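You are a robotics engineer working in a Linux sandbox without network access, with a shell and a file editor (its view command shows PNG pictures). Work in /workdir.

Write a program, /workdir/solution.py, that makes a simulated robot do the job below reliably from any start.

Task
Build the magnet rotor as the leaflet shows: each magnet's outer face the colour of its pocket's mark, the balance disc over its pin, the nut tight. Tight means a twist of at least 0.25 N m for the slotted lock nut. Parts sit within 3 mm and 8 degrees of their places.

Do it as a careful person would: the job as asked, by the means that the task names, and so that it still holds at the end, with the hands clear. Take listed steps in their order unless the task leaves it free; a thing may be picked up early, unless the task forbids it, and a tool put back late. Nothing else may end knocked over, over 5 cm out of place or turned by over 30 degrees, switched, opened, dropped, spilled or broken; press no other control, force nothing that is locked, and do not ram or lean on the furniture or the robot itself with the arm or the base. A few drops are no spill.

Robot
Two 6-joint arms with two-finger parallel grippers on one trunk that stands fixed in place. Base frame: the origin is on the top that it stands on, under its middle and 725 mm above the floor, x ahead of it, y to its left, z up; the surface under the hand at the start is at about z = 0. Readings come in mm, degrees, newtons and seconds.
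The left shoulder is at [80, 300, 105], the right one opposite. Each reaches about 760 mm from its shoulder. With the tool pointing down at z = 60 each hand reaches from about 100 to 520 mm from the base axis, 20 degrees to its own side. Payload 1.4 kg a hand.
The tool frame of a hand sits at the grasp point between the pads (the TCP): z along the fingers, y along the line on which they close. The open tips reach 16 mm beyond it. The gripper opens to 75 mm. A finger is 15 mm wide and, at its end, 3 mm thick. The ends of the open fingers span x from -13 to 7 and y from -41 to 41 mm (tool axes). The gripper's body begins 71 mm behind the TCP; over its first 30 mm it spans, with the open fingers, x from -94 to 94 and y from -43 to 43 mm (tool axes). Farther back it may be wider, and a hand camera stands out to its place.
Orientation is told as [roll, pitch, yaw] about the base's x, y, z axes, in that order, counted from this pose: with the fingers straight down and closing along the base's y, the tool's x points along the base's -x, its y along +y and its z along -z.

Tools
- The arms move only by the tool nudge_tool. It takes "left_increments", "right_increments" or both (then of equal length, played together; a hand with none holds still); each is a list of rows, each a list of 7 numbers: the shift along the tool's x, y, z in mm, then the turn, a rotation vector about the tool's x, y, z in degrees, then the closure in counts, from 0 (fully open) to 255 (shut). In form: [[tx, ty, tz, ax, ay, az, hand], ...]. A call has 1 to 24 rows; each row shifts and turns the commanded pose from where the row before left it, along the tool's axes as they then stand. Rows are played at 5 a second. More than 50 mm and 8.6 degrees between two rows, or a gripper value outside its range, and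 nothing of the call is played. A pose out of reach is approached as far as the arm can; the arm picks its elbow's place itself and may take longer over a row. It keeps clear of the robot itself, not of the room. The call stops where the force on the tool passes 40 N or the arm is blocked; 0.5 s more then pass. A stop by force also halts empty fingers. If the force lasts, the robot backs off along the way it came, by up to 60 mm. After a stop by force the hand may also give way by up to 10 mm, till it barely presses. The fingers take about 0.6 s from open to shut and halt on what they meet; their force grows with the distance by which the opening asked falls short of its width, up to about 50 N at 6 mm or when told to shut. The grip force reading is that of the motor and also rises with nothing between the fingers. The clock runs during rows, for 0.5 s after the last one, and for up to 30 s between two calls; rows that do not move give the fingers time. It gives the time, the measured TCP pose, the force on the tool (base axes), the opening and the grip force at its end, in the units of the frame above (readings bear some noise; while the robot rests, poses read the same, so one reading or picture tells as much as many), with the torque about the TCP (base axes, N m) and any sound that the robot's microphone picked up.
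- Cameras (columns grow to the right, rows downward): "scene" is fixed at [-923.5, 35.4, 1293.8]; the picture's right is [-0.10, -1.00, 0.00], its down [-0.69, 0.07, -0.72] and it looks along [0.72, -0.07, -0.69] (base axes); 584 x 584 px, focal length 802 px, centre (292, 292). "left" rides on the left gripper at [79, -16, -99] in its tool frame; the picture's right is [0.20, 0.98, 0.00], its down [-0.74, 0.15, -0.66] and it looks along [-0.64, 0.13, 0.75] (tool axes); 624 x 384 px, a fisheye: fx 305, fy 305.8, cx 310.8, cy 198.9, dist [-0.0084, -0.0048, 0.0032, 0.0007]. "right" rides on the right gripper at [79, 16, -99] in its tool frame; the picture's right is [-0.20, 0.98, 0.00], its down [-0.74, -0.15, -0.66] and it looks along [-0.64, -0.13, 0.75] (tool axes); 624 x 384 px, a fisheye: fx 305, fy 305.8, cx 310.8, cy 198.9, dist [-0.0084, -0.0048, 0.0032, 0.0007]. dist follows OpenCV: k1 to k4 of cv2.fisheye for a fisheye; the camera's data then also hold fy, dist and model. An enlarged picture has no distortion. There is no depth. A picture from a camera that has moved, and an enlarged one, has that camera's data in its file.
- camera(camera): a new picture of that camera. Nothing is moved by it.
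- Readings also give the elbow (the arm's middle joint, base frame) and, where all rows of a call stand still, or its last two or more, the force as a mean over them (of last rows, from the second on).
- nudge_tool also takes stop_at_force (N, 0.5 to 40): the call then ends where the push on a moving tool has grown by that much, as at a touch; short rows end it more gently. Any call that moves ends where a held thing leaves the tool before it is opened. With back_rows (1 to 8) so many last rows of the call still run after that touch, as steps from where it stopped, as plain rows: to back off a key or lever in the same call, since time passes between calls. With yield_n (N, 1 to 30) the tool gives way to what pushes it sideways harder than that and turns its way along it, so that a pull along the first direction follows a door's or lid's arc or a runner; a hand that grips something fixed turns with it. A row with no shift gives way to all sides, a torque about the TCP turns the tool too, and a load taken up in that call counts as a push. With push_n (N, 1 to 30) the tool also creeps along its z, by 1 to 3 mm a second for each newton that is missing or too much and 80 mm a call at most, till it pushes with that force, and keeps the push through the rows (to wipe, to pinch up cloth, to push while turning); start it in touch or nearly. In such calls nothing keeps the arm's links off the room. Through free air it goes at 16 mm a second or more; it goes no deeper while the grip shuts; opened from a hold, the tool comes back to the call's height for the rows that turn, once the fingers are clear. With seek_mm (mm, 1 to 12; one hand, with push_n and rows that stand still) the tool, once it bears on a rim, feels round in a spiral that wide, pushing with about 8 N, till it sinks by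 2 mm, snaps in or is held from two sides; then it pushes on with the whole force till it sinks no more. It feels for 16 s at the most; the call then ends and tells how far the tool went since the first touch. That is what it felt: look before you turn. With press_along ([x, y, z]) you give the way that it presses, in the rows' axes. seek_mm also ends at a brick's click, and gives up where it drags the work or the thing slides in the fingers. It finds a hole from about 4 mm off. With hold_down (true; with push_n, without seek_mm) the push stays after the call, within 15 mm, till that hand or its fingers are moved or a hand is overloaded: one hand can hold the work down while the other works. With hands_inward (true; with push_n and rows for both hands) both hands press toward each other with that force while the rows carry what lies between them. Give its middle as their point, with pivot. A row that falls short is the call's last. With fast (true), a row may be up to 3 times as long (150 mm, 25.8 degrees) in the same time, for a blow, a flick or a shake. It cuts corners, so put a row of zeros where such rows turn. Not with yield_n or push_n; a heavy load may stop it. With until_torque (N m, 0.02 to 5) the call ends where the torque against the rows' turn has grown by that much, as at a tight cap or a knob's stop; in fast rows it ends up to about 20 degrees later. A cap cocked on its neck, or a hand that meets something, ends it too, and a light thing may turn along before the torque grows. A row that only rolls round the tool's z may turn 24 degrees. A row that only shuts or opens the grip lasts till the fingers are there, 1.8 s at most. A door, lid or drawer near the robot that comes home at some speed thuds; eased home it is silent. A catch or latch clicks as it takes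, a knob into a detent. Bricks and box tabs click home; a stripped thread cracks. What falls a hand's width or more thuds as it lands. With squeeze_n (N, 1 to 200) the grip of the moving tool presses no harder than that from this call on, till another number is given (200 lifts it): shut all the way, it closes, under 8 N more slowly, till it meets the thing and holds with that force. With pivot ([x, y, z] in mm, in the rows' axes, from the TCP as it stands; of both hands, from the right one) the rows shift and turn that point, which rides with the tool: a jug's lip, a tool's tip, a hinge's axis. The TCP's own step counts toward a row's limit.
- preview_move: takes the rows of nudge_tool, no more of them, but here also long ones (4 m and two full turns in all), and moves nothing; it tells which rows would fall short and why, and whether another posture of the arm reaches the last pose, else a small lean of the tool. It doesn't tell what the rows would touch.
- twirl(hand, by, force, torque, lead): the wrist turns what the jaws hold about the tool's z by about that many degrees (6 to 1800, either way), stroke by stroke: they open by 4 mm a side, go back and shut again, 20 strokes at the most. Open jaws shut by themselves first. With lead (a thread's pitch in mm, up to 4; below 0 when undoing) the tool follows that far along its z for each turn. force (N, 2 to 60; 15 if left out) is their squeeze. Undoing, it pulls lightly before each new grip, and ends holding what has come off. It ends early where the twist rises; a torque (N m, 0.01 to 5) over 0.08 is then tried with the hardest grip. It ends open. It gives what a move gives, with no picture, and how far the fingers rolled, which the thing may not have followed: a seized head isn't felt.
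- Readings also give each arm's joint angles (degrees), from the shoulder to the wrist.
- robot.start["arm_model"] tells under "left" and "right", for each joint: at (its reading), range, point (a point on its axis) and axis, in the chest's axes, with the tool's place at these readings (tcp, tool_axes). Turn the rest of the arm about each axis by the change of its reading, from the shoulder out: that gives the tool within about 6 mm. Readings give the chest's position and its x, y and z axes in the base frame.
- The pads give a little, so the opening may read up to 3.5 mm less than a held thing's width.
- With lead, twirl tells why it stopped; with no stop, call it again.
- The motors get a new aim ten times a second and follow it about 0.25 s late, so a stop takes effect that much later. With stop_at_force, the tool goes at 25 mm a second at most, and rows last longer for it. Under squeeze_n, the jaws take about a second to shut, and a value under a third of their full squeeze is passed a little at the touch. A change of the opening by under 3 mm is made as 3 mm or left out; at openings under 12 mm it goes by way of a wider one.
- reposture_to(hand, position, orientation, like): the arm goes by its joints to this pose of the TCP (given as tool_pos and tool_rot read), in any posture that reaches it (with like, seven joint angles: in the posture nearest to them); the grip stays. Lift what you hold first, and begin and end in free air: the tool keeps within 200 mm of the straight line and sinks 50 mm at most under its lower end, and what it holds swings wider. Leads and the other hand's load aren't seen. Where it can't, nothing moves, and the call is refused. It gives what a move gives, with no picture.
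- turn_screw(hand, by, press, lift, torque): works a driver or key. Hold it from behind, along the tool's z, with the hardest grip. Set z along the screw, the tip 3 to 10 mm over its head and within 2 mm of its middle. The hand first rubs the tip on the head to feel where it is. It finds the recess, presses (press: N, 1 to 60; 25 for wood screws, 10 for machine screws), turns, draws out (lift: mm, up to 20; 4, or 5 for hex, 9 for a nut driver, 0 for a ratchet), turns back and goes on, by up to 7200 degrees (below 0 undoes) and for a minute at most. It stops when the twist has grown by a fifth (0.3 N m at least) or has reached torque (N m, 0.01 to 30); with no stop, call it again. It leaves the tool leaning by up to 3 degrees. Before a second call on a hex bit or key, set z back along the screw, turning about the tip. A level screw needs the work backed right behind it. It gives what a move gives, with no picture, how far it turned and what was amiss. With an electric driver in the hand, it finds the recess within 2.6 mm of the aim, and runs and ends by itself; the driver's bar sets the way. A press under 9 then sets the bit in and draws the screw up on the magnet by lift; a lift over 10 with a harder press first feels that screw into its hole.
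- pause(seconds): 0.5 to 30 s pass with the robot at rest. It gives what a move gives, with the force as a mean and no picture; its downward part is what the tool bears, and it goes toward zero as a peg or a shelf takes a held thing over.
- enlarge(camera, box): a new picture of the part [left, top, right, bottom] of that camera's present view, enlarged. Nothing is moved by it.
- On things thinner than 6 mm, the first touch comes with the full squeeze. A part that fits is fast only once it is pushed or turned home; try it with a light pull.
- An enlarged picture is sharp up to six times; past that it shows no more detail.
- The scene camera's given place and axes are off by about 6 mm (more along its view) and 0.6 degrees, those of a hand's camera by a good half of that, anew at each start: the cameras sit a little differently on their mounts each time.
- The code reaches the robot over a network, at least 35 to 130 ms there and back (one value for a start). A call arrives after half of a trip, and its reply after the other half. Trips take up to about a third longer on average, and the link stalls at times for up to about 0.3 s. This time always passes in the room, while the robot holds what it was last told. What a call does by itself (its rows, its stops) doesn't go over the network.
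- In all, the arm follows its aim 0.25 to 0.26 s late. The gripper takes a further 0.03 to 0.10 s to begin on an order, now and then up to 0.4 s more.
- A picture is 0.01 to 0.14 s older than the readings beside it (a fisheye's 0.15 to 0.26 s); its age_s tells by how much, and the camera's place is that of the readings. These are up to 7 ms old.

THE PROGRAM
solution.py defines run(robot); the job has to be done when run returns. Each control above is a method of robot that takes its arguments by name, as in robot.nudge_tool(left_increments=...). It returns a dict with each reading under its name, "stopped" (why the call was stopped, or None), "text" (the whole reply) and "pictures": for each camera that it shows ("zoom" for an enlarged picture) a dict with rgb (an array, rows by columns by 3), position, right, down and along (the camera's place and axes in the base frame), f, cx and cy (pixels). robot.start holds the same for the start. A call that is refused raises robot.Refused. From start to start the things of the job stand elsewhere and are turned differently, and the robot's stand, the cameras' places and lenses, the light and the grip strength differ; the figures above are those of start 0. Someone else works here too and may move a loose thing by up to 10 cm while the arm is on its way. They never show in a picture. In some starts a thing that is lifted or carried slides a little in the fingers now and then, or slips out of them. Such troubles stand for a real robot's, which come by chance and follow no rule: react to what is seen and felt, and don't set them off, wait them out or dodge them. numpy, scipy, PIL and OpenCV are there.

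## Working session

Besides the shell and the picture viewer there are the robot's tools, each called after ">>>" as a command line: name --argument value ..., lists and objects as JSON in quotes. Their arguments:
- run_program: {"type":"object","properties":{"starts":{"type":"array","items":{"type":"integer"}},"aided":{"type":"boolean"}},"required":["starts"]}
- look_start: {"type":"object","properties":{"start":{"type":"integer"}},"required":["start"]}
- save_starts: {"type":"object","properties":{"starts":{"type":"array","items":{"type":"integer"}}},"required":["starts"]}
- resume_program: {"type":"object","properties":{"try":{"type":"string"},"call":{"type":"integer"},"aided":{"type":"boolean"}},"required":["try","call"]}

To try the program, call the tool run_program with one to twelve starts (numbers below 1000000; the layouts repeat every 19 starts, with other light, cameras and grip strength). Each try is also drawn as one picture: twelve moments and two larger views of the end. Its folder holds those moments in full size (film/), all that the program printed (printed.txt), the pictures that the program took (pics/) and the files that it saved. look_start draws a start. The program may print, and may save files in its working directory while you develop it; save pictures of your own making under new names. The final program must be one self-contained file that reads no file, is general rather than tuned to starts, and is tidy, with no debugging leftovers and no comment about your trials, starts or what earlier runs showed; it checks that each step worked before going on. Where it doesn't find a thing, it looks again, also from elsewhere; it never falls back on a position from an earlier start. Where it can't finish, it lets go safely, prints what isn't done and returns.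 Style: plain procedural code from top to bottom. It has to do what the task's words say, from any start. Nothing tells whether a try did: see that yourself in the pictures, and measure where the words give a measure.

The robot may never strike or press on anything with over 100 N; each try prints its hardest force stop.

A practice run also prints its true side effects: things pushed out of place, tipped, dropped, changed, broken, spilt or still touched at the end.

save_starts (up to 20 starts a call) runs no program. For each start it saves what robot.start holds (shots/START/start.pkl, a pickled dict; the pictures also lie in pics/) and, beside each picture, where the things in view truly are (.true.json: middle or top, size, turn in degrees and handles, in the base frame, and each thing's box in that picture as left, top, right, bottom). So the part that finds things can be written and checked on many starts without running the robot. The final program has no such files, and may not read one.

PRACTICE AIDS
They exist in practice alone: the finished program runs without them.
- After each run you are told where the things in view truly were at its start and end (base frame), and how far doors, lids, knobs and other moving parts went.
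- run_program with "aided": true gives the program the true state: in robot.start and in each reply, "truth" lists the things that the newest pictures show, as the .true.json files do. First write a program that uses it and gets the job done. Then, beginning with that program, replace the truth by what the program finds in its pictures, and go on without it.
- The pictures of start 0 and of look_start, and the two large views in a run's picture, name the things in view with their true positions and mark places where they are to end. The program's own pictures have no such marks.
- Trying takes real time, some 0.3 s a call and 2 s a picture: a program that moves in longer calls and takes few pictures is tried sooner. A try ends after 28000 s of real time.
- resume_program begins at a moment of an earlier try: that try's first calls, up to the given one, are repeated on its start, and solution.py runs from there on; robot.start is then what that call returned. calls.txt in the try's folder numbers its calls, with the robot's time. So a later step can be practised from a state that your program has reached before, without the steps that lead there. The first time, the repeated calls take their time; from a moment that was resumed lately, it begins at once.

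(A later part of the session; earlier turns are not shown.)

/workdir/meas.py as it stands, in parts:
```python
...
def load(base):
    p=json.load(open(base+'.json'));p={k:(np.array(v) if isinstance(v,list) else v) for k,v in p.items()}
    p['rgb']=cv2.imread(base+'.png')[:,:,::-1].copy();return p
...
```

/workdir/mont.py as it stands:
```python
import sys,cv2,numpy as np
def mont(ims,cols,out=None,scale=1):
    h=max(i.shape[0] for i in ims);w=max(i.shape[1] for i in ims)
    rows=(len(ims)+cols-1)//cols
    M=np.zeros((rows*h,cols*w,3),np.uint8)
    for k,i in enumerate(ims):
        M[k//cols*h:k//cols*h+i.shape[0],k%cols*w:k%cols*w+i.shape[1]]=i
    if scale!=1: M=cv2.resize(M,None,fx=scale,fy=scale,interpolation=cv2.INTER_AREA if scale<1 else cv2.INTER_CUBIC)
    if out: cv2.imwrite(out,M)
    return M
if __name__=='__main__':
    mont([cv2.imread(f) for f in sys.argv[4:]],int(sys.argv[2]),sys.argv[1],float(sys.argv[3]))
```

>>> run_program --starts '[95,96,97,99,100,101,102,104,105]' --aided true

```text
start 95: the program ran to its end; ended at 71 s after 37 calls; force stops 0; side effects: none; picture: runs/009_start95/film.png
truly, at the start (base frame, mm): rotor magnet middle [220.0, 29.0, 27.0], turned -63.0 degrees; rotor magnet middle [278.0, 57.0, 27.0], turned 117.0 degrees; rotor magnet middle [242.0, -14.0, 27.0], turned -63.0 degrees; rotor magnet middle [299.0, 14.0, 27.0], turned -63.0 degrees; rotor magnet middle [455.0, -235.0, 27.0], turned 128.0 degrees; rotor magnet middle [506.0, -196.0, 27.0], turned -52.0 degrees; rotor magnet middle [485.0, -273.0, 27.0], turned -52.0 degrees; rotor magnet middle [535.0, -234.0, 27.0], turned 128.0 degrees; balance disc middle [108.0, 112.0, 9.0], turned -24.0 degrees; slotted lock nut middle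 [534.0, -491.0, 7.0], turned 102.0 degrees; rotor core middle [332.0, -163.0, 84.0], turned -45.0 degrees; magnet holder middle [495.0, -234.0, 10.0], turned -52.0 degrees; leaflet middle [507.0, 100.0, 133.0], turned -37.0 degrees; magnet holder middle [260.0, 22.0, 10.0], turned -63.0 degrees
truly, at the end (base frame, mm): rotor magnet middle [220.0, 29.0, 27.0], turned -63.0 degrees; rotor magnet middle [278.0, 57.0, 27.0], turned 117.0 degrees; rotor magnet middle [242.0, -14.0, 27.0], turned -63.0 degrees; rotor magnet middle [299.0, 14.0, 27.0], turned -63.0 degrees; rotor magnet middle [455.0, -235.0, 27.0], turned 128.0 degrees; rotor magnet middle [506.0, -196.0, 27.0], turned -52.0 degrees; rotor magnet middle [485.0, -273.0, 27.0], turned -52.0 degrees; rotor magnet middle [535.0, -234.0, 27.0], turned 128.0 degrees; balance disc middle [108.0, 112.0, 9.0], turned -24.0 degrees; slotted lock nut middle [534.0, -491.0, 7.0], turned 102.0 degrees; rotor core middle [332.0, -163.0, 84.0], turned -45.0 degrees; magnet holder middle [260.0, 22.0, 10.0], turned -63.0 degrees; magnet holder middle [495.0, -234.0, 10.0], turned -52.0 degrees; leaflet middle [507.0, 100.0, 133.0], turned -37.0 degrees

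start 96: the program ran to its end; ended at 74 s after 37 calls; force stops 0; side effects: none; picture: runs/009_start96/film.png
truly, at the start (base frame, mm): rotor magnet middle [156.0, -82.0, 27.0], turned -56.0 degrees; rotor magnet middle [209.0, -46.0, 27.0], turned 124.0 degrees; rotor magnet middle [183.0, -122.0, 27.0], turned -56.0 degrees; rotor magnet middle [236.0, -86.0, 27.0], turned -56.0 degrees; rotor magnet middle [456.0, -286.0, 27.0], turned 140.0 degrees; rotor magnet middle [497.0, -236.0, 27.0], turned -40.0 degrees; rotor magnet middle [493.0, -316.0, 27.0], turned -40.0 degrees; rotor magnet middle [534.0, -267.0, 27.0], turned 140.0 degrees; balance disc middle [171.0, 77.0, 9.0], turned 135.0 degrees; slotted lock nut middle [533.0, -448.0, 7.0], turned 9.0 degrees; magnet holder middle [495.0, -276.0, 10.0], turned -40.0 degrees; rotor core middle [332.0, -163.0, 84.0], turned -45.0 degrees; magnet holder middle [196.0, -84.0, 10.0], turned -56.0 degrees; leaflet middle [517.0, 0.0, 133.0], turned -51.0 degrees
truly, at the end (base frame, mm): rotor magnet middle [156.0, -82.0, 27.0], turned -56.0 degrees; rotor magnet middle [209.0, -46.0, 27.0], turned 124.0 degrees; rotor magnet middle [183.0, -122.0, 27.0], turned -56.0 degrees; rotor magnet middle [236.0, -86.0, 27.0], turned -56.0 degrees; rotor magnet middle [456.0, -286.0, 27.0], turned 140.0 degrees; rotor magnet middle [497.0, -236.0, 27.0], turned -40.0 degrees; rotor magnet middle [493.0, -316.0, 27.0], turned -40.0 degrees; rotor magnet middle [534.0, -267.0, 27.0], turned 140.0 degrees; balance disc middle [171.0, 77.0, 9.0], turned 135.0 degrees; slotted lock nut middle [533.0, -448.0, 7.0], turned 9.0 degrees; rotor core middle [332.0, -163.0, 84.0], turned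 -45.0 degrees; magnet holder middle [196.0, -84.0, 10.0], turned -56.0 degrees; magnet holder middle [495.0, -276.0, 10.0], turned -40.0 degrees; leaflet middle [517.0, 0.0, 133.0], turned -51.0 degrees

start 97: the program ran to its end; ended at 72 s after 37 calls; force stops 0; side effects: none; picture: runs/009_start97/film.png
truly, at the start (base frame, mm): rotor magnet middle [218.0, -5.0, 27.0], turned -36.0 degrees; rotor magnet middle [256.0, 47.0, 27.0], turned 144.0 degrees; rotor magnet middle [257.0, -33.0, 27.0], turned -36.0 degrees; rotor magnet middle [295.0, 19.0, 27.0], turned -36.0 degrees; rotor magnet middle [413.0, -253.0, 27.0], turned 122.0 degrees; rotor magnet middle [467.0, -218.0, 27.0], turned -58.0 degrees; rotor magnet middle [439.0, -293.0, 27.0], turned -58.0 degrees; rotor magnet middle [493.0, -259.0, 27.0], turned 122.0 degrees; balance disc middle [106.0, 86.0, 9.0], turned -40.0 degrees; slotted lock nut middle [648.0, -248.0, 7.0], turned 61.0 degrees; magnet holder middle [453.0, -256.0, 10.0], turned -58.0 degrees; rotor core middle [332.0, -163.0, 84.0], turned -45.0 degrees; leaflet middle [540.0, 114.0, 133.0], turned -51.0 degrees; magnet holder middle [256.0, 7.0, 10.0], turned -36.0 degrees
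truly, at the end (base frame, mm): rotor magnet middle [218.0, -5.0, 27.0], turned -36.0 degrees; rotor magnet middle [256.0, 47.0, 27.0], turned 144.0 degrees; rotor magnet middle [257.0, -33.0, 27.0], turned -36.0 degrees; rotor magnet middle [295.0, 19.0, 27.0], turned -36.0 degrees; rotor magnet middle [413.0, -253.0, 27.0], turned 122.0 degrees; rotor magnet middle [467.0, -218.0, 27.0], turned -58.0 degrees; rotor magnet middle [439.0, -293.0, 27.0], turned -58.0 degrees; rotor magnet middle [493.0, -259.0, 27.0], turned 122.0 degrees; balance disc middle [106.0, 86.0, 9.0], turned -40.0 degrees; slotted lock nut middle [648.0, -248.0, 7.0], turned 61.0 degrees; rotor core middle [332.0, -163.0, 84.0], turned -45.0 degrees; magnet holder middle [453.0, -256.0, 10.0], turned -58.0 degrees; magnet holder middle [256.0, 7.0, 10.0], turned -36.0 degrees; leaflet middle [540.0, 114.0, 133.0], turned -51.0 degrees

start 99: the program ran to its end; ended at 72 s after 37 calls; force stops 0; side effects: none; picture: runs/009_start99/film.png
truly, at the start (base frame, mm): rotor magnet middle [216.0, -32.0, 27.0], turned -49.0 degrees; rotor magnet middle [264.0, 9.0, 27.0], turned 131.0 degrees; rotor magnet middle [247.0, -69.0, 27.0], turned -49.0 degrees; rotor magnet middle [296.0, -27.0, 27.0], turned -49.0 degrees; rotor magnet middle [513.0, -283.0, 27.0], turned 171.0 degrees; rotor magnet middle [522.0, -220.0, 27.0], turned -9.0 degrees; rotor magnet middle [560.0, -290.0, 27.0], turned -9.0 degrees; rotor magnet middle [570.0, -227.0, 27.0], turned 171.0 degrees; balance disc middle [131.0, 135.0, 9.0], turned -23.0 degrees; slotted lock nut middle [471.0, -457.0, 7.0], turned -1.0 degrees; rotor core middle [368.0, -198.0, 84.0], turned -45.0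 degrees; magnet holder middle [541.0, -255.0, 10.0], turned -9.0 degrees; leaflet middle [531.0, 83.0, 133.0], turned -56.0 degrees; magnet holder middle [256.0, -30.0, 10.0], turned -49.0 degrees
truly, at the end (base frame, mm): rotor magnet middle [216.0, -32.0, 27.0], turned -49.0 degrees; rotor magnet middle [264.0, 9.0, 27.0], turned 131.0 degrees; rotor magnet middle [247.0, -69.0, 27.0], turned -49.0 degrees; rotor magnet middle [296.0, -27.0, 27.0], turned -49.0 degrees; rotor magnet middle [513.0, -283.0, 27.0], turned 171.0 degrees; rotor magnet middle [522.0, -220.0, 27.0], turned -9.0 degrees; rotor magnet middle [560.0, -290.0, 27.0], turned -9.0 degrees; rotor magnet middle [570.0, -227.0, 27.0], turned 171.0 degrees; balance disc middle [131.0, 135.0, 9.0], turned -23.0 degrees; slotted lock nut middle [471.0, -457.0, 7.0], turned -1.0 degrees; rotor core middle [368.0, -198.0, 84.0], turned -45.0 degrees; magnet holder middle [256.0, -30.0, 10.0], turned -49.0 degrees; magnet holder middle [541.0, -255.0, 10.0], turned -9.0 degrees; leaflet middle [531.0, 83.0, 133.0], turned -56.0 degrees

start 100: the program ran to its end; ended at 71 s after 37 calls; force stops 0; side effects: none; picture: runs/009_start100/film.png
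truly, at the start (base frame, mm): rotor magnet middle [203.0, -150.0, 27.0], turned -12.0 degrees; rotor magnet middle [216.0, -87.0, 27.0], turned 168.0 degrees; rotor magnet middle [250.0, -159.0, 27.0], turned -12.0 degrees; rotor magnet middle [263.0, -97.0, 27.0], turned -12.0 degrees; rotor magnet middle [534.0, -299.0, 27.0], turned 115.0 degrees; rotor magnet middle [592.0, -272.0, 27.0], turned -65.0 degrees; rotor magnet middle [554.0, -342.0, 27.0], turned -65.0 degrees; rotor magnet middle [612.0, -315.0, 27.0], turned 115.0 degrees; balance disc middle [148.0, 63.0, 9.0], turned 82.0 degrees; slotted lock nut middle [504.0, -403.0, 7.0], turned 71.0 degrees; leaflet middle [539.0, 49.0, 133.0], turned -44.0 degrees; rotor core middle [403.0, -233.0, 84.0], turned -45.0 degrees; magnet holder middle [233.0, -123.0, 10.0], turned -12.0 degrees
truly, at the end (base frame, mm): rotor magnet middle [203.0, -150.0, 27.0], turned -12.0 degrees; rotor magnet middle [216.0, -87.0, 27.0], turned 168.0 degrees; rotor magnet middle [250.0, -159.0, 27.0], turned -12.0 degrees; rotor magnet middle [263.0, -97.0, 27.0], turned -12.0 degrees; rotor magnet middle [534.0, -299.0, 27.0], turned 115.0 degrees; rotor magnet middle [592.0, -272.0, 27.0], turned -65.0 degrees; rotor magnet middle [554.0, -342.0, 27.0], turned -65.0 degrees; rotor magnet middle [612.0, -315.0, 27.0], turned 115.0 degrees; balance disc middle [148.0, 63.0, 9.0], turned 82.0 degrees; slotted lock nut middle [504.0, -403.0, 7.0], turned 71.0 degrees; rotor core middle [403.0, -233.0, 84.0], turned -45.0 degrees; magnet holder middle [233.0, -123.0, 10.0], turned -12.0 degrees; magnet holder middle [573.0, -307.0, 10.0], turned -65.0 degrees; leaflet middle [539.0, 49.0, 133.0], turned -44.0 degrees

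start 101: the program ran to its end; ended at 73 s after 37 calls; force stops 0; side effects: none; picture: runs/009_start101/film.png
truly, at the start (base frame, mm): rotor magnet middle [118.0, -29.0, 27.0], turned -74.0 degrees; rotor magnet middle [180.0, -12.0, 27.0], turned 106.0 degrees; rotor magnet middle [131.0, -75.0, 27.0], turned -74.0 degrees; rotor magnet middle [193.0, -58.0, 27.0], turned -74.0 degrees; rotor magnet middle [392.0, -306.0, 27.0], turned 116.0 degrees; rotor magnet middle [449.0, -277.0, 27.0], turned -64.0 degrees; rotor magnet middle [414.0, -349.0, 27.0], turned -64.0 degrees; rotor magnet middle [471.0, -320.0, 27.0], turned 116.0 degrees; balance disc middle [150.0, 173.0, 9.0], turned 43.0 degrees; slotted lock nut middle [490.0, -414.0, 7.0], turned 98.0 degrees; magnet holder middle [431.0, -313.0, 10.0], turned -64.0 degrees; rotor core middle [297.0, -198.0, 84.0], turned -45.0 degrees; leaflet middle [444.0, -16.0, 133.0], turned -36.0 degrees; magnet holder middle [156.0, -43.0, 10.0], turned -74.0 degrees
truly, at the end (base frame, mm): rotor magnet middle [118.0, -29.0, 27.0], turned -74.0 degrees; rotor magnet middle [180.0, -12.0, 27.0], turned 106.0 degrees; rotor magnet middle [131.0, -75.0, 27.0], turned -74.0 degrees; rotor magnet middle [193.0, -58.0, 27.0], turned -74.0 degrees; rotor magnet middle [392.0, -306.0, 27.0], turned 116.0 degrees; rotor magnet middle [449.0, -277.0, 27.0], turned -64.0 degrees; rotor magnet middle [414.0, -349.0, 27.0], turned -64.0 degrees; rotor magnet middle [471.0, -320.0, 27.0], turned 116.0 degrees; balance disc middle [150.0, 173.0, 9.0], turned 43.0 degrees; slotted lock nut middle [490.0, -414.0, 7.0], turned 98.0 degrees; rotor core middle [297.0, -198.0, 84.0], turned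 -45.0 degrees; magnet holder middle [431.0, -313.0, 10.0], turned -64.0 degrees; magnet holder middle [156.0, -43.0, 10.0], turned -74.0 degrees; leaflet middle [444.0, -16.0, 133.0], turned -36.0 degrees

start 102: the program ran to its end; ended at 72 s after 37 calls; force stops 0; side effects: none; picture: runs/009_start102/film.png
truly, at the start (base frame, mm): rotor magnet middle [244.0, -7.0, 27.0], turned -107.0 degrees; rotor magnet middle [306.0, -26.0, 27.0], turned 73.0 degrees; rotor magnet middle [230.0, -53.0, 27.0], turned -107.0 degrees; rotor magnet middle [292.0, -72.0, 27.0], turned -107.0 degrees; rotor magnet middle [208.0, -327.0, 27.0], turned 76.0 degrees; rotor magnet middle [270.0, -342.0, 27.0], turned -104.0 degrees; rotor magnet middle [197.0, -374.0, 27.0], turned -104.0 degrees; rotor magnet middle [259.0, -389.0, 27.0], turned 76.0 degrees; balance disc middle [258.0, 204.0, 9.0], turned -57.0 degrees; rotor core middle [270.0, -200.0, 84.0], turned -90.0 degrees; leaflet middle [547.0, -126.0, 133.0], turned -97.0 degrees; magnet holder middle [233.0, -358.0, 10.0], turned -104.0 degrees; magnet holder middle [268.0, -39.0, 10.0], turned -107.0 degrees
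truly, at the end (base frame, mm): rotor magnet middle [244.0, -7.0, 27.0], turned -107.0 degrees; rotor magnet middle [306.0, -26.0, 27.0], turned 73.0 degrees; rotor magnet middle [230.0, -53.0, 27.0], turned -107.0 degrees; rotor magnet middle [292.0, -72.0, 27.0], turned -107.0 degrees; rotor magnet middle [208.0, -327.0, 27.0], turned 76.0 degrees; rotor magnet middle [270.0, -342.0, 27.0], turned -104.0 degrees; rotor magnet middle [197.0, -374.0, 27.0], turned -104.0 degrees; rotor magnet middle [259.0, -389.0, 27.0], turned 76.0 degrees; balance disc middle [258.0, 204.0, 9.0], turned -57.0 degrees; slotted lock nut middle [137.0, -252.0, 7.0], turned 103.0 degrees; rotor core middle [270.0, -200.0, 84.0], turned -90.0 degrees; magnet holder middle [233.0, -358.0, 10.0], turned -104.0 degrees; magnet holder middle [268.0, -39.0, 10.0], turned -107.0 degrees; leaflet middle [547.0, -126.0, 133.0], turned -97.0 degrees

start 104: the program ran to its end; ended at 71 s after 37 calls; force stops 0; side effects: none; picture: runs/009_start104/film.png
truly, at the start (base frame, mm): rotor magnet middle [195.0, -69.0, 27.0], turned -39.0 degrees; rotor magnet middle [235.0, -20.0, 27.0], turned 141.0 degrees; rotor magnet middle [232.0, -100.0, 27.0], turned -39.0 degrees; rotor magnet middle [272.0, -50.0, 27.0], turned -39.0 degrees; rotor magnet middle [498.0, -167.0, 27.0], turned 112.0 degrees; rotor magnet middle [557.0, -143.0, 27.0], turned -68.0 degrees; rotor magnet middle [516.0, -212.0, 27.0], turned -68.0 degrees; rotor magnet middle [575.0, -188.0, 27.0], turned 112.0 degrees; balance disc middle [153.0, 69.0, 9.0], turned 61.0 degrees; slotted lock nut middle [519.0, -348.0, 7.0], turned 119.0 degrees; rotor core middle [332.0, -163.0, 84.0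], turned -45.0 degrees; magnet holder middle [537.0, -178.0, 10.0], turned -68.0 degrees; magnet holder middle [234.0, -60.0, 10.0], turned -39.0 degrees; leaflet middle [607.0, 70.0, 133.0], turned -46.0 degrees
truly, at the end (base frame, mm): rotor magnet middle [195.0, -69.0, 27.0], turned -39.0 degrees; rotor magnet middle [235.0, -20.0, 27.0], turned 141.0 degrees; rotor magnet middle [232.0, -100.0, 27.0], turned -39.0 degrees; rotor magnet middle [272.0, -50.0, 27.0], turned -39.0 degrees; rotor magnet middle [498.0, -167.0, 27.0], turned 112.0 degrees; rotor magnet middle [557.0, -143.0, 27.0], turned -68.0 degrees; rotor magnet middle [516.0, -212.0, 27.0], turned -68.0 degrees; rotor magnet middle [575.0, -188.0, 27.0], turned 112.0 degrees; balance disc middle [153.0, 69.0, 9.0], turned 61.0 degrees; slotted lock nut middle [519.0, -348.0, 7.0], turned 119.0 degrees; rotor core middle [332.0, -163.0, 84.0], turned -45.0 degrees; magnet holder middle [234.0, -60.0, 10.0], turned -39.0 degrees; magnet holder middle [537.0, -178.0, 10.0], turned -68.0 degrees

start 105: the program ran to its end; ended at 71 s after 37 calls; force stops 0; side effects: none; picture: runs/009_start105/film.png
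truly, at the start (base frame, mm): rotor magnet middle [255.0, -8.0, 27.0], turned -41.0 degrees; rotor magnet middle [297.0, 41.0, 27.0], turned 139.0 degrees; rotor magnet middle [291.0, -39.0, 27.0], turned -41.0 degrees; rotor magnet middle [333.0, 9.0, 27.0], turned -41.0 degrees; rotor magnet middle [482.0, -219.0, 27.0], turned 109.0 degrees; rotor magnet middle [542.0, -198.0, 27.0], turned -71.0 degrees; rotor magnet middle [498.0, -264.0, 27.0], turned -71.0 degrees; rotor magnet middle [558.0, -243.0, 27.0], turned 109.0 degrees; balance disc middle [44.0, 138.0, 9.0], turned -29.0 degrees; slotted lock nut middle [250.0, -291.0, 7.0], turned -13.0 degrees; rotor core middle [332.0, -163.0, 84.0], turned -45.0 degrees; magnet holder middle [520.0, -231.0, 10.0], turned -71.0 degrees; magnet holder middle [294.0, 1.0, 10.0], turned -41.0 degrees; leaflet middle [519.0, 61.0, 133.0], turned -49.0 degrees
truly, at the end (base frame, mm): rotor magnet middle [255.0, -8.0, 27.0], turned -41.0 degrees; rotor magnet middle [297.0, 41.0, 27.0], turned 139.0 degrees; rotor magnet middle [291.0, -39.0, 27.0], turned -41.0 degrees; rotor magnet middle [333.0, 9.0, 27.0], turned -41.0 degrees; rotor magnet middle [482.0, -219.0, 27.0], turned 109.0 degrees; rotor magnet middle [542.0, -198.0, 27.0], turned -71.0 degrees; rotor magnet middle [498.0, -264.0, 27.0], turned -71.0 degrees; rotor magnet middle [558.0, -243.0, 27.0], turned 109.0 degrees; balance disc middle [44.0, 138.0, 9.0], turned -29.0 degrees; slotted lock nut middle [250.0, -291.0, 7.0], turned -13.0 degrees; rotor core middle [332.0, -163.0, 84.0], turned -45.0 degrees; magnet holder middle [294.0, 1.0, 10.0], turned -41.0 degrees; magnet holder middle [520.0, -231.0, 10.0], turned -71.0 degrees; leaflet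 middle [519.0, 61.0, 133.0], turned -49.0 degrees
```

>>> run_program --starts '[106,107,108,109,110,111,112,113]' --aided true

```text
start 106: the program ran to its end; ended at 71 s after 37 calls; force stops 0; side effects: none; picture: runs/010_start106/film.png
truly, at the start (base frame, mm): rotor magnet middle [200.0, 4.0, 27.0], turned -20.0 degrees; rotor magnet middle [223.0, 64.0, 27.0], turned 160.0 degrees; rotor magnet middle [245.0, -13.0, 27.0], turned -20.0 degrees; rotor magnet middle [268.0, 47.0, 27.0], turned -20.0 degrees; rotor magnet middle [383.0, -333.0, 27.0], turned 102.0 degrees; rotor magnet middle [445.0, -320.0, 27.0], turned -78.0 degrees; rotor magnet middle [393.0, -380.0, 27.0], turned -78.0 degrees; rotor magnet middle [455.0, -367.0, 27.0], turned 102.0 degrees; balance disc middle [155.0, 195.0, 9.0], turned 161.0 degrees; slotted lock nut middle [442.0, -123.0, 7.0], turned -108.0 degrees; magnet holder middle [419.0, -350.0, 10.0], turned -78.0 degrees; rotor core middle [332.0, -163.0, 84.0], turned -45.0 degrees; leaflet middle [496.0, 94.0, 133.0], turned -33.0 degrees; magnet holder middle [234.0, 25.0, 10.0], turned -20.0 degrees
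truly, at the end (base frame, mm): rotor magnet middle [200.0, 4.0, 27.0], turned -20.0 degrees; rotor magnet middle [223.0, 64.0, 27.0], turned 160.0 degrees; rotor magnet middle [245.0, -13.0, 27.0], turned -20.0 degrees; rotor magnet middle [268.0, 47.0, 27.0], turned -20.0 degrees; rotor magnet middle [383.0, -333.0, 27.0], turned 102.0 degrees; rotor magnet middle [445.0, -320.0, 27.0], turned -78.0 degrees; rotor magnet middle [393.0, -380.0, 27.0], turned -78.0 degrees; rotor magnet middle [455.0, -367.0, 27.0], turned 102.0 degrees; balance disc middle [155.0, 195.0, 9.0], turned 161.0 degrees; slotted lock nut middle [442.0, -123.0, 7.0], turned -108.0 degrees; rotor core middle [332.0, -163.0, 84.0], turned -45.0 degrees; magnet holder middle [419.0, -350.0, 10.0], turned -78.0 degrees; magnet holder middle [234.0, 25.0, 10.0], turned -20.0 degrees; leaflet middle [487.0, 84.0, 133.0], turned -29.0 degrees

start 107: the program ran to its end; ended at 70 s after 37 calls; force stops 0; side effects: none; picture: runs/010_start107/film.png
truly, at the start (base frame, mm): rotor magnet middle [285.0, -121.0, 27.0], turned -41.0 degrees; rotor magnet middle [327.0, -72.0, 27.0], turned 139.0 degrees; rotor magnet middle [321.0, -152.0, 27.0], turned -41.0 degrees; rotor magnet middle [363.0, -104.0, 27.0], turned -41.0 degrees; rotor magnet middle [443.0, -402.0, 27.0], turned 130.0 degrees; rotor magnet middle [492.0, -360.0, 27.0], turned -50.0 degrees; rotor magnet middle [474.0, -438.0, 27.0], turned -50.0 degrees; rotor magnet middle [523.0, -397.0, 27.0], turned 130.0 degrees; balance disc middle [189.0, -7.0, 9.0], turned -151.0 degrees; slotted lock nut middle [662.0, -212.0, 7.0], turned -69.0 degrees; rotor core middle [403.0, -233.0, 84.0],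 turned -45.0 degrees; magnet holder middle [483.0, -399.0, 10.0], turned -50.0 degrees; magnet holder middle [324.0, -112.0, 10.0], turned -41.0 degrees; leaflet middle [513.0, 54.0, 133.0], turned -54.0 degrees
truly, at the end (base frame, mm): rotor magnet middle [285.0, -121.0, 27.0], turned -41.0 degrees; rotor magnet middle [327.0, -72.0, 27.0], turned 139.0 degrees; rotor magnet middle [321.0, -152.0, 27.0], turned -41.0 degrees; rotor magnet middle [363.0, -104.0, 27.0], turned -41.0 degrees; rotor magnet middle [443.0, -402.0, 27.0], turned 130.0 degrees; rotor magnet middle [492.0, -360.0, 27.0], turned -50.0 degrees; rotor magnet middle [474.0, -438.0, 27.0], turned -50.0 degrees; rotor magnet middle [523.0, -397.0, 27.0], turned 130.0 degrees; balance disc middle [189.0, -7.0, 9.0], turned -151.0 degrees; slotted lock nut middle [662.0, -212.0, 7.0], turned -69.0 degrees; rotor core middle [403.0, -233.0, 84.0], turned -45.0 degrees; magnet holder middle [324.0, -112.0, 10.0], turned -41.0 degrees; magnet holder middle [483.0, -399.0, 10.0], turned -50.0 degrees; leaflet middle [513.0, 54.0, 133.0], turned -54.0 degrees

start 108: the program ran to its end; ended at 72 s after 37 calls; force stops 0; side effects: none; picture: runs/010_start108/film.png
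truly, at the start (base frame, mm): rotor magnet middle [350.0, 373.0, 27.0], turned -103.0 degrees; rotor magnet middle [412.0, 359.0, 27.0], turned 77.0 degrees; rotor magnet middle [339.0, 327.0, 27.0], turned -103.0 degrees; rotor magnet middle [401.0, 312.0, 27.0], turned -103.0 degrees; rotor magnet middle [105.0, 127.0, 27.0], turned 66.0 degrees; rotor magnet middle [164.0, 102.0, 27.0], turned -114.0 degrees; rotor magnet middle [86.0, 83.0, 27.0], turned -114.0 degrees; rotor magnet middle [144.0, 58.0, 27.0], turned 66.0 degrees; balance disc middle [538.0, 450.0, 9.0], turned -35.0 degrees; slotted lock nut middle [379.0, 16.0, 7.0], turned -58.0 degrees; magnet holder middle [376.0, 343.0, 10.0], turned -103.0 degrees; rotor core middle [332.0, 163.0, 84.0], turned -135.0 degrees; oil seal middle [224.0, -371.0, 8.0], turned -21.0 degrees; oil seal middle [280.0, -427.0, 8.0], turned 62.0 degrees; oil seal middle [170.0, -425.0, 8.0], turned 145.0 degrees; rotor bench stock tray middle [198.0, -453.0, 23.0], turned -135.0 degrees
truly, at the end (base frame, mm): rotor magnet middle [350.0, 373.0, 27.0], turned -103.0 degrees; rotor magnet middle [412.0, 359.0, 27.0], turned 77.0 degrees; rotor magnet middle [339.0, 327.0, 27.0], turned -103.0 degrees; rotor magnet middle [401.0, 312.0, 27.0], turned -103.0 degrees; rotor magnet middle [105.0, 127.0, 27.0], turned 66.0 degrees; rotor magnet middle [164.0, 102.0, 27.0], turned -114.0 degrees; rotor magnet middle [86.0, 83.0, 27.0], turned -114.0 degrees; rotor magnet middle [144.0, 58.0, 27.0], turned 66.0 degrees; balance disc middle [538.0, 450.0, 9.0], turned -35.0 degrees; slotted lock nut middle [379.0, 16.0, 7.0], turned -58.0 degrees; rotor core middle [332.0, 163.0, 84.0], turned -135.0 degrees; oil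 seal middle [224.0, -371.0, 8.0], turned -21.0 degrees; oil seal middle [170.0, -425.0, 8.0], turned 145.0 degrees; oil seal middle [280.0, -427.0, 8.0], turned 62.0 degrees; rotor bench stock tray middle [198.0, -453.0, 23.0], turned -135.0 degrees; magnet holder middle [376.0, 343.0, 10.0], turned -103.0 degrees

start 109: the program ran to its end; ended at 74 s after 37 calls; force stops 0; side effects: none; picture: runs/010_start109/film.png
truly, at the start (base frame, mm): rotor magnet middle [351.0, 408.0, 27.0], turned -133.0 degrees; rotor magnet middle [398.0, 365.0, 27.0], turned 47.0 degrees; rotor magnet middle [318.0, 373.0, 27.0], turned -133.0 degrees; rotor magnet middle [365.0, 330.0, 27.0], turned -133.0 degrees; rotor magnet middle [228.0, 38.0, 27.0], turned 39.0 degrees; rotor magnet middle [268.0, -12.0, 27.0], turned -141.0 degrees; rotor magnet middle [191.0, 8.0, 27.0], turned -141.0 degrees; rotor magnet middle [231.0, -42.0, 27.0], turned 39.0 degrees; balance disc middle [543.0, 480.0, 9.0], turned 62.0 degrees; slotted lock nut middle [79.0, -121.0, 7.0], turned 120.0 degrees; magnet holder middle [358.0, 369.0, 10.0], turned -133.0 degrees; rotor core middle [332.0, 163.0, 84.0], turned -135.0 degrees; oil seal middle [224.0, -371.0, 8.0], turned -21.0 degrees; oil seal middle [280.0, -427.0, 8.0], turned 62.0 degrees; magnet holder middle [229.0, -2.0, 10.0], turned -141.0 degrees; leaflet middle [586.0, 12.0, 133.0], turned -116.0 degrees
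truly, at the end (base frame, mm): rotor magnet middle [351.0, 408.0, 27.0], turned -133.0 degrees; rotor magnet middle [398.0, 365.0, 27.0], turned 47.0 degrees; rotor magnet middle [318.0, 373.0, 27.0], turned -133.0 degrees; rotor magnet middle [365.0, 330.0, 27.0], turned -133.0 degrees; rotor magnet middle [228.0, 38.0, 27.0], turned 39.0 degrees; rotor magnet middle [268.0, -12.0, 27.0], turned -141.0 degrees; rotor magnet middle [191.0, 8.0, 27.0], turned -141.0 degrees; rotor magnet middle [231.0, -42.0, 27.0], turned 39.0 degrees; balance disc middle [543.0, 480.0, 9.0], turned 62.0 degrees; slotted lock nut middle [79.0, -121.0, 7.0], turned 120.0 degrees; rotor core middle [332.0, 163.0, 84.0], turned -135.0 degrees; oil seal middle [224.0, -371.0, 8.0], turned -21.0 degrees; oil seal middle [170.0, -425.0, 8.0], turned 145.0 degrees; oil seal middle [280.0, -427.0, 8.0], turned 62.0 degrees; rotor bench stock tray middle [198.0, -453.0, 23.0], turned -135.0 degrees; magnet holder middle [358.0, 369.0, 10.0], turned -133.0 degrees

start 110: the program ran to its end; ended at 71 s after 37 calls; force stops 0; side effects: none; picture: runs/010_start110/film.png
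truly, at the start (base frame, mm): rotor magnet middle [96.0, -86.0, 27.0], turned -31.0 degrees; rotor magnet middle [129.0, -31.0, 27.0], turned 149.0 degrees; rotor magnet middle [137.0, -111.0, 27.0], turned -31.0 degrees; rotor magnet middle [170.0, -56.0, 27.0], turned -31.0 degrees; rotor magnet middle [346.0, -328.0, 27.0], turned 163.0 degrees; rotor magnet middle [364.0, -267.0, 27.0], turned -17.0 degrees; rotor magnet middle [392.0, -342.0, 27.0], turned -17.0 degrees; rotor magnet middle [410.0, -281.0, 27.0], turned 163.0 degrees; balance disc middle [194.0, 165.0, 9.0], turned -107.0 degrees; slotted lock nut middle [523.0, -240.0, 7.0], turned -39.0 degrees; magnet holder middle [378.0, -305.0, 10.0], turned -17.0 degrees; rotor core middle [297.0, -127.0, 84.0], turned -45.0 degrees; leaflet middle [539.0, 87.0, 133.0], turned -43.0 degrees; magnet holder middle [133.0, -71.0, 10.0], turned -31.0 degrees
truly, at the end (base frame, mm): rotor magnet middle [96.0, -86.0, 27.0], turned -31.0 degrees; rotor magnet middle [129.0, -31.0, 27.0], turned 149.0 degrees; rotor magnet middle [137.0, -111.0, 27.0], turned -31.0 degrees; rotor magnet middle [170.0, -56.0, 27.0], turned -31.0 degrees; rotor magnet middle [346.0, -328.0, 27.0], turned 163.0 degrees; rotor magnet middle [364.0, -267.0, 27.0], turned -17.0 degrees; rotor magnet middle [392.0, -342.0, 27.0], turned -17.0 degrees; rotor magnet middle [410.0, -281.0, 27.0], turned 163.0 degrees; balance disc middle [194.0, 165.0, 9.0], turned -107.0 degrees; slotted lock nut middle [523.0, -240.0, 7.0], turned -39.0 degrees; rotor core middle [297.0, -127.0, 84.0], turned -45.0 degrees; magnet holder middle [378.0, -305.0, 10.0], turned -17.0 degrees; magnet holder middle [133.0, -71.0, 10.0], turned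 -31.0 degrees; leaflet middle [539.0, 87.0, 133.0], turned -43.0 degrees

start 111: the program ran to its end; ended at 72 s after 37 calls; force stops 0; side effects: none; picture: runs/010_start111/film.png
truly, at the start (base frame, mm): rotor magnet middle [267.0, -120.0, 27.0], turned -19.0 degrees; rotor magnet middle [288.0, -59.0, 27.0], turned 161.0 degrees; rotor magnet middle [313.0, -135.0, 27.0], turned -19.0 degrees; rotor magnet middle [334.0, -75.0, 27.0], turned -19.0 degrees; rotor magnet middle [498.0, -368.0, 27.0], turned 159.0 degrees; rotor magnet middle [521.0, -308.0, 27.0], turned -21.0 degrees; rotor magnet middle [543.0, -385.0, 27.0], turned -21.0 degrees; rotor magnet middle [566.0, -325.0, 27.0], turned 159.0 degrees; balance disc middle [191.0, 121.0, 9.0], turned -142.0 degrees; slotted lock nut middle [266.0, -394.0, 7.0], turned 150.0 degrees; rotor core middle [403.0, -233.0, 84.0], turned -45.0 degrees; magnet holder middle [532.0, -346.0, 10.0], turned -21.0 degrees; magnet holder middle [300.0, -97.0, 10.0], turned -19.0 degrees; leaflet middle [597.0, -7.0, 133.0], turned -62.0 degrees
truly, at the end (base frame, mm): rotor magnet middle [267.0, -120.0, 27.0], turned -19.0 degrees; rotor magnet middle [288.0, -59.0, 27.0], turned 161.0 degrees; rotor magnet middle [313.0, -135.0, 27.0], turned -19.0 degrees; rotor magnet middle [334.0, -75.0, 27.0], turned -19.0 degrees; rotor magnet middle [498.0, -368.0, 27.0], turned 159.0 degrees; rotor magnet middle [521.0, -308.0, 27.0], turned -21.0 degrees; rotor magnet middle [543.0, -385.0, 27.0], turned -21.0 degrees; rotor magnet middle [566.0, -325.0, 27.0], turned 159.0 degrees; balance disc middle [191.0, 121.0, 9.0], turned -142.0 degrees; slotted lock nut middle [266.0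, -394.0, 7.0], turned 150.0 degrees; rotor core middle [403.0, -233.0, 84.0], turned -45.0 degrees; magnet holder middle [300.0, -97.0, 10.0], turned -19.0 degrees; magnet holder middle [532.0, -346.0, 10.0], turned -21.0 degrees

start 112: the program ran to its end; ended at 70 s after 37 calls; force stops 0; side effects: none; picture: runs/010_start112/film.png
truly, at the start (base frame, mm): rotor magnet middle [472.0, 304.0, 27.0], turned -108.0 degrees; rotor magnet middle [533.0, 284.0, 27.0], turned 72.0 degrees; rotor magnet middle [457.0, 258.0, 27.0], turned -108.0 degrees; rotor magnet middle [518.0, 238.0, 27.0], turned -108.0 degrees; rotor magnet middle [250.0, 42.0, 27.0], turned 36.0 degrees; rotor magnet middle [288.0, -10.0, 27.0], turned -144.0 degrees; rotor magnet middle [212.0, 13.0, 27.0], turned -144.0 degrees; rotor magnet middle [250.0, -38.0, 27.0], turned 36.0 degrees; balance disc middle [578.0, 456.0, 9.0], turned 79.0 degrees; slotted lock nut middle [103.0, -1.0, 7.0], turned -164.0 degrees; rotor core middle [332.0, 163.0, 84.0], turned -135.0 degrees; magnet holder middle [495.0, 271.0, 10.0], turned -108.0 degrees; oil seal middle [224.0, -371.0, 8.0], turned -21.0 degrees; oil seal middle [280.0, -427.0, 8.0], turned 62.0 degrees; oil seal middle [170.0, -425.0, 8.0], turned 145.0 degrees; rotor bench stock tray middle [198.0, -453.0, 23.0], turned -135.0 degrees
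truly, at the end (base frame, mm): rotor magnet middle [472.0, 304.0, 27.0], turned -108.0 degrees; rotor magnet middle [533.0, 284.0, 27.0], turned 72.0 degrees; rotor magnet middle [457.0, 258.0, 27.0], turned -108.0 degrees; rotor magnet middle [518.0, 238.0, 27.0], turned -108.0 degrees; rotor magnet middle [250.0, 42.0, 27.0], turned 36.0 degrees; rotor magnet middle [288.0, -10.0, 27.0], turned -144.0 degrees; rotor magnet middle [212.0, 13.0, 27.0], turned -144.0 degrees; rotor magnet middle [250.0, -38.0, 27.0], turned 36.0 degrees; balance disc middle [578.0, 456.0, 9.0], turned 79.0 degrees; slotted lock nut middle [103.0, -1.0, 7.0], turned -164.0 degrees; oil seal middle [224.0, -371.0, 8.0], turned -21.0 degrees; rotor core middle [332.0, 163.0, 84.0], turned -135.0 degrees; oil seal middle [170.0, -425.0, 8.0], turned 145.0 degrees; oil seal middle [280.0, -427.0, 8.0], turned 62.0 degrees; rotor bench stock tray middle [198.0, -453.0, 23.0], turned -135.0 degrees; oil seal middle [226.0, -480.0, 8.0], turned -132.0 degrees

start 113: the program ran to its end; ended at 72 s after 37 calls; force stops 0; side effects: none; picture: runs/010_start113/film.png
truly, at the start (base frame, mm): rotor magnet middle [514.0, 123.0, 27.0], turned -156.0 degrees; rotor magnet middle [539.0, 65.0, 27.0], turned 24.0 degrees; rotor magnet middle [470.0, 104.0, 27.0], turned -156.0 degrees; rotor magnet middle [495.0, 46.0, 27.0], turned -156.0 degrees; rotor magnet middle [203.0, 81.0, 27.0], turned 9.0 degrees; rotor magnet middle [213.0, 18.0, 27.0], turned -171.0 degrees; rotor magnet middle [156.0, 73.0, 27.0], turned -171.0 degrees; rotor magnet middle [166.0, 10.0, 27.0], turned 9.0 degrees; balance disc middle [677.0, 10.0, 9.0], turned 92.0 degrees;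 slotted lock nut middle [84.0, -81.0, 7.0], turned -85.0 degrees; leaflet middle [470.0, -320.0, 133.0], turned -161.0 degrees; rotor core middle [350.0, -20.0, 84.0], turned 180.0 degrees; magnet holder middle [504.0, 84.0, 10.0], turned -156.0 degrees; magnet holder middle [184.0, 45.0, 10.0], turned -171.0 degrees
truly, at the end (base frame, mm): rotor magnet middle [514.0, 123.0, 27.0], turned -156.0 degrees; rotor magnet middle [539.0, 65.0, 27.0], turned 24.0 degrees; rotor magnet middle [470.0, 104.0, 27.0], turned -156.0 degrees; rotor magnet middle [495.0, 46.0, 27.0], turned -156.0 degrees; rotor magnet middle [203.0, 81.0, 27.0], turned 9.0 degrees; rotor magnet middle [213.0, 18.0, 27.0], turned -171.0 degrees; rotor magnet middle [156.0, 73.0, 27.0], turned -171.0 degrees; rotor magnet middle [166.0, 10.0, 27.0], turned 9.0 degrees; balance disc middle [677.0, 10.0, 9.0], turned 92.0 degrees; slotted lock nut middle [84.0, -81.0, 7.0], turned -85.0 degrees; leaflet middle [470.0, -320.0, 133.0], turned -161.0 degrees; magnet holder middle [184.0, 45.0, 10.0], turned -171.0 degrees; rotor core middle [350.0, -20.0, 84.0], turned 180.0 degrees; magnet holder middle [504.0, 84.0, 10.0], turned -156.0 degrees
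```

```bash
cd /workdir
cat > t8.py <<'E'
import pickle,glob,cv2,numpy as np
from mont import mont
ims=[]
for s in (106,101,102,98,109,113):
    L=pickle.load(open(glob.glob(f'runs/*_start{s}/log.pkl')[0],'rb'))
    ims+=[l[1]['pictures']['scene']['rgb'][:,:,::-1] for l in L if l[0]=='scene']
mont(ims,3,'tmp/a.png',1)
E
python3 t8.py
```

```text
(no output)
```

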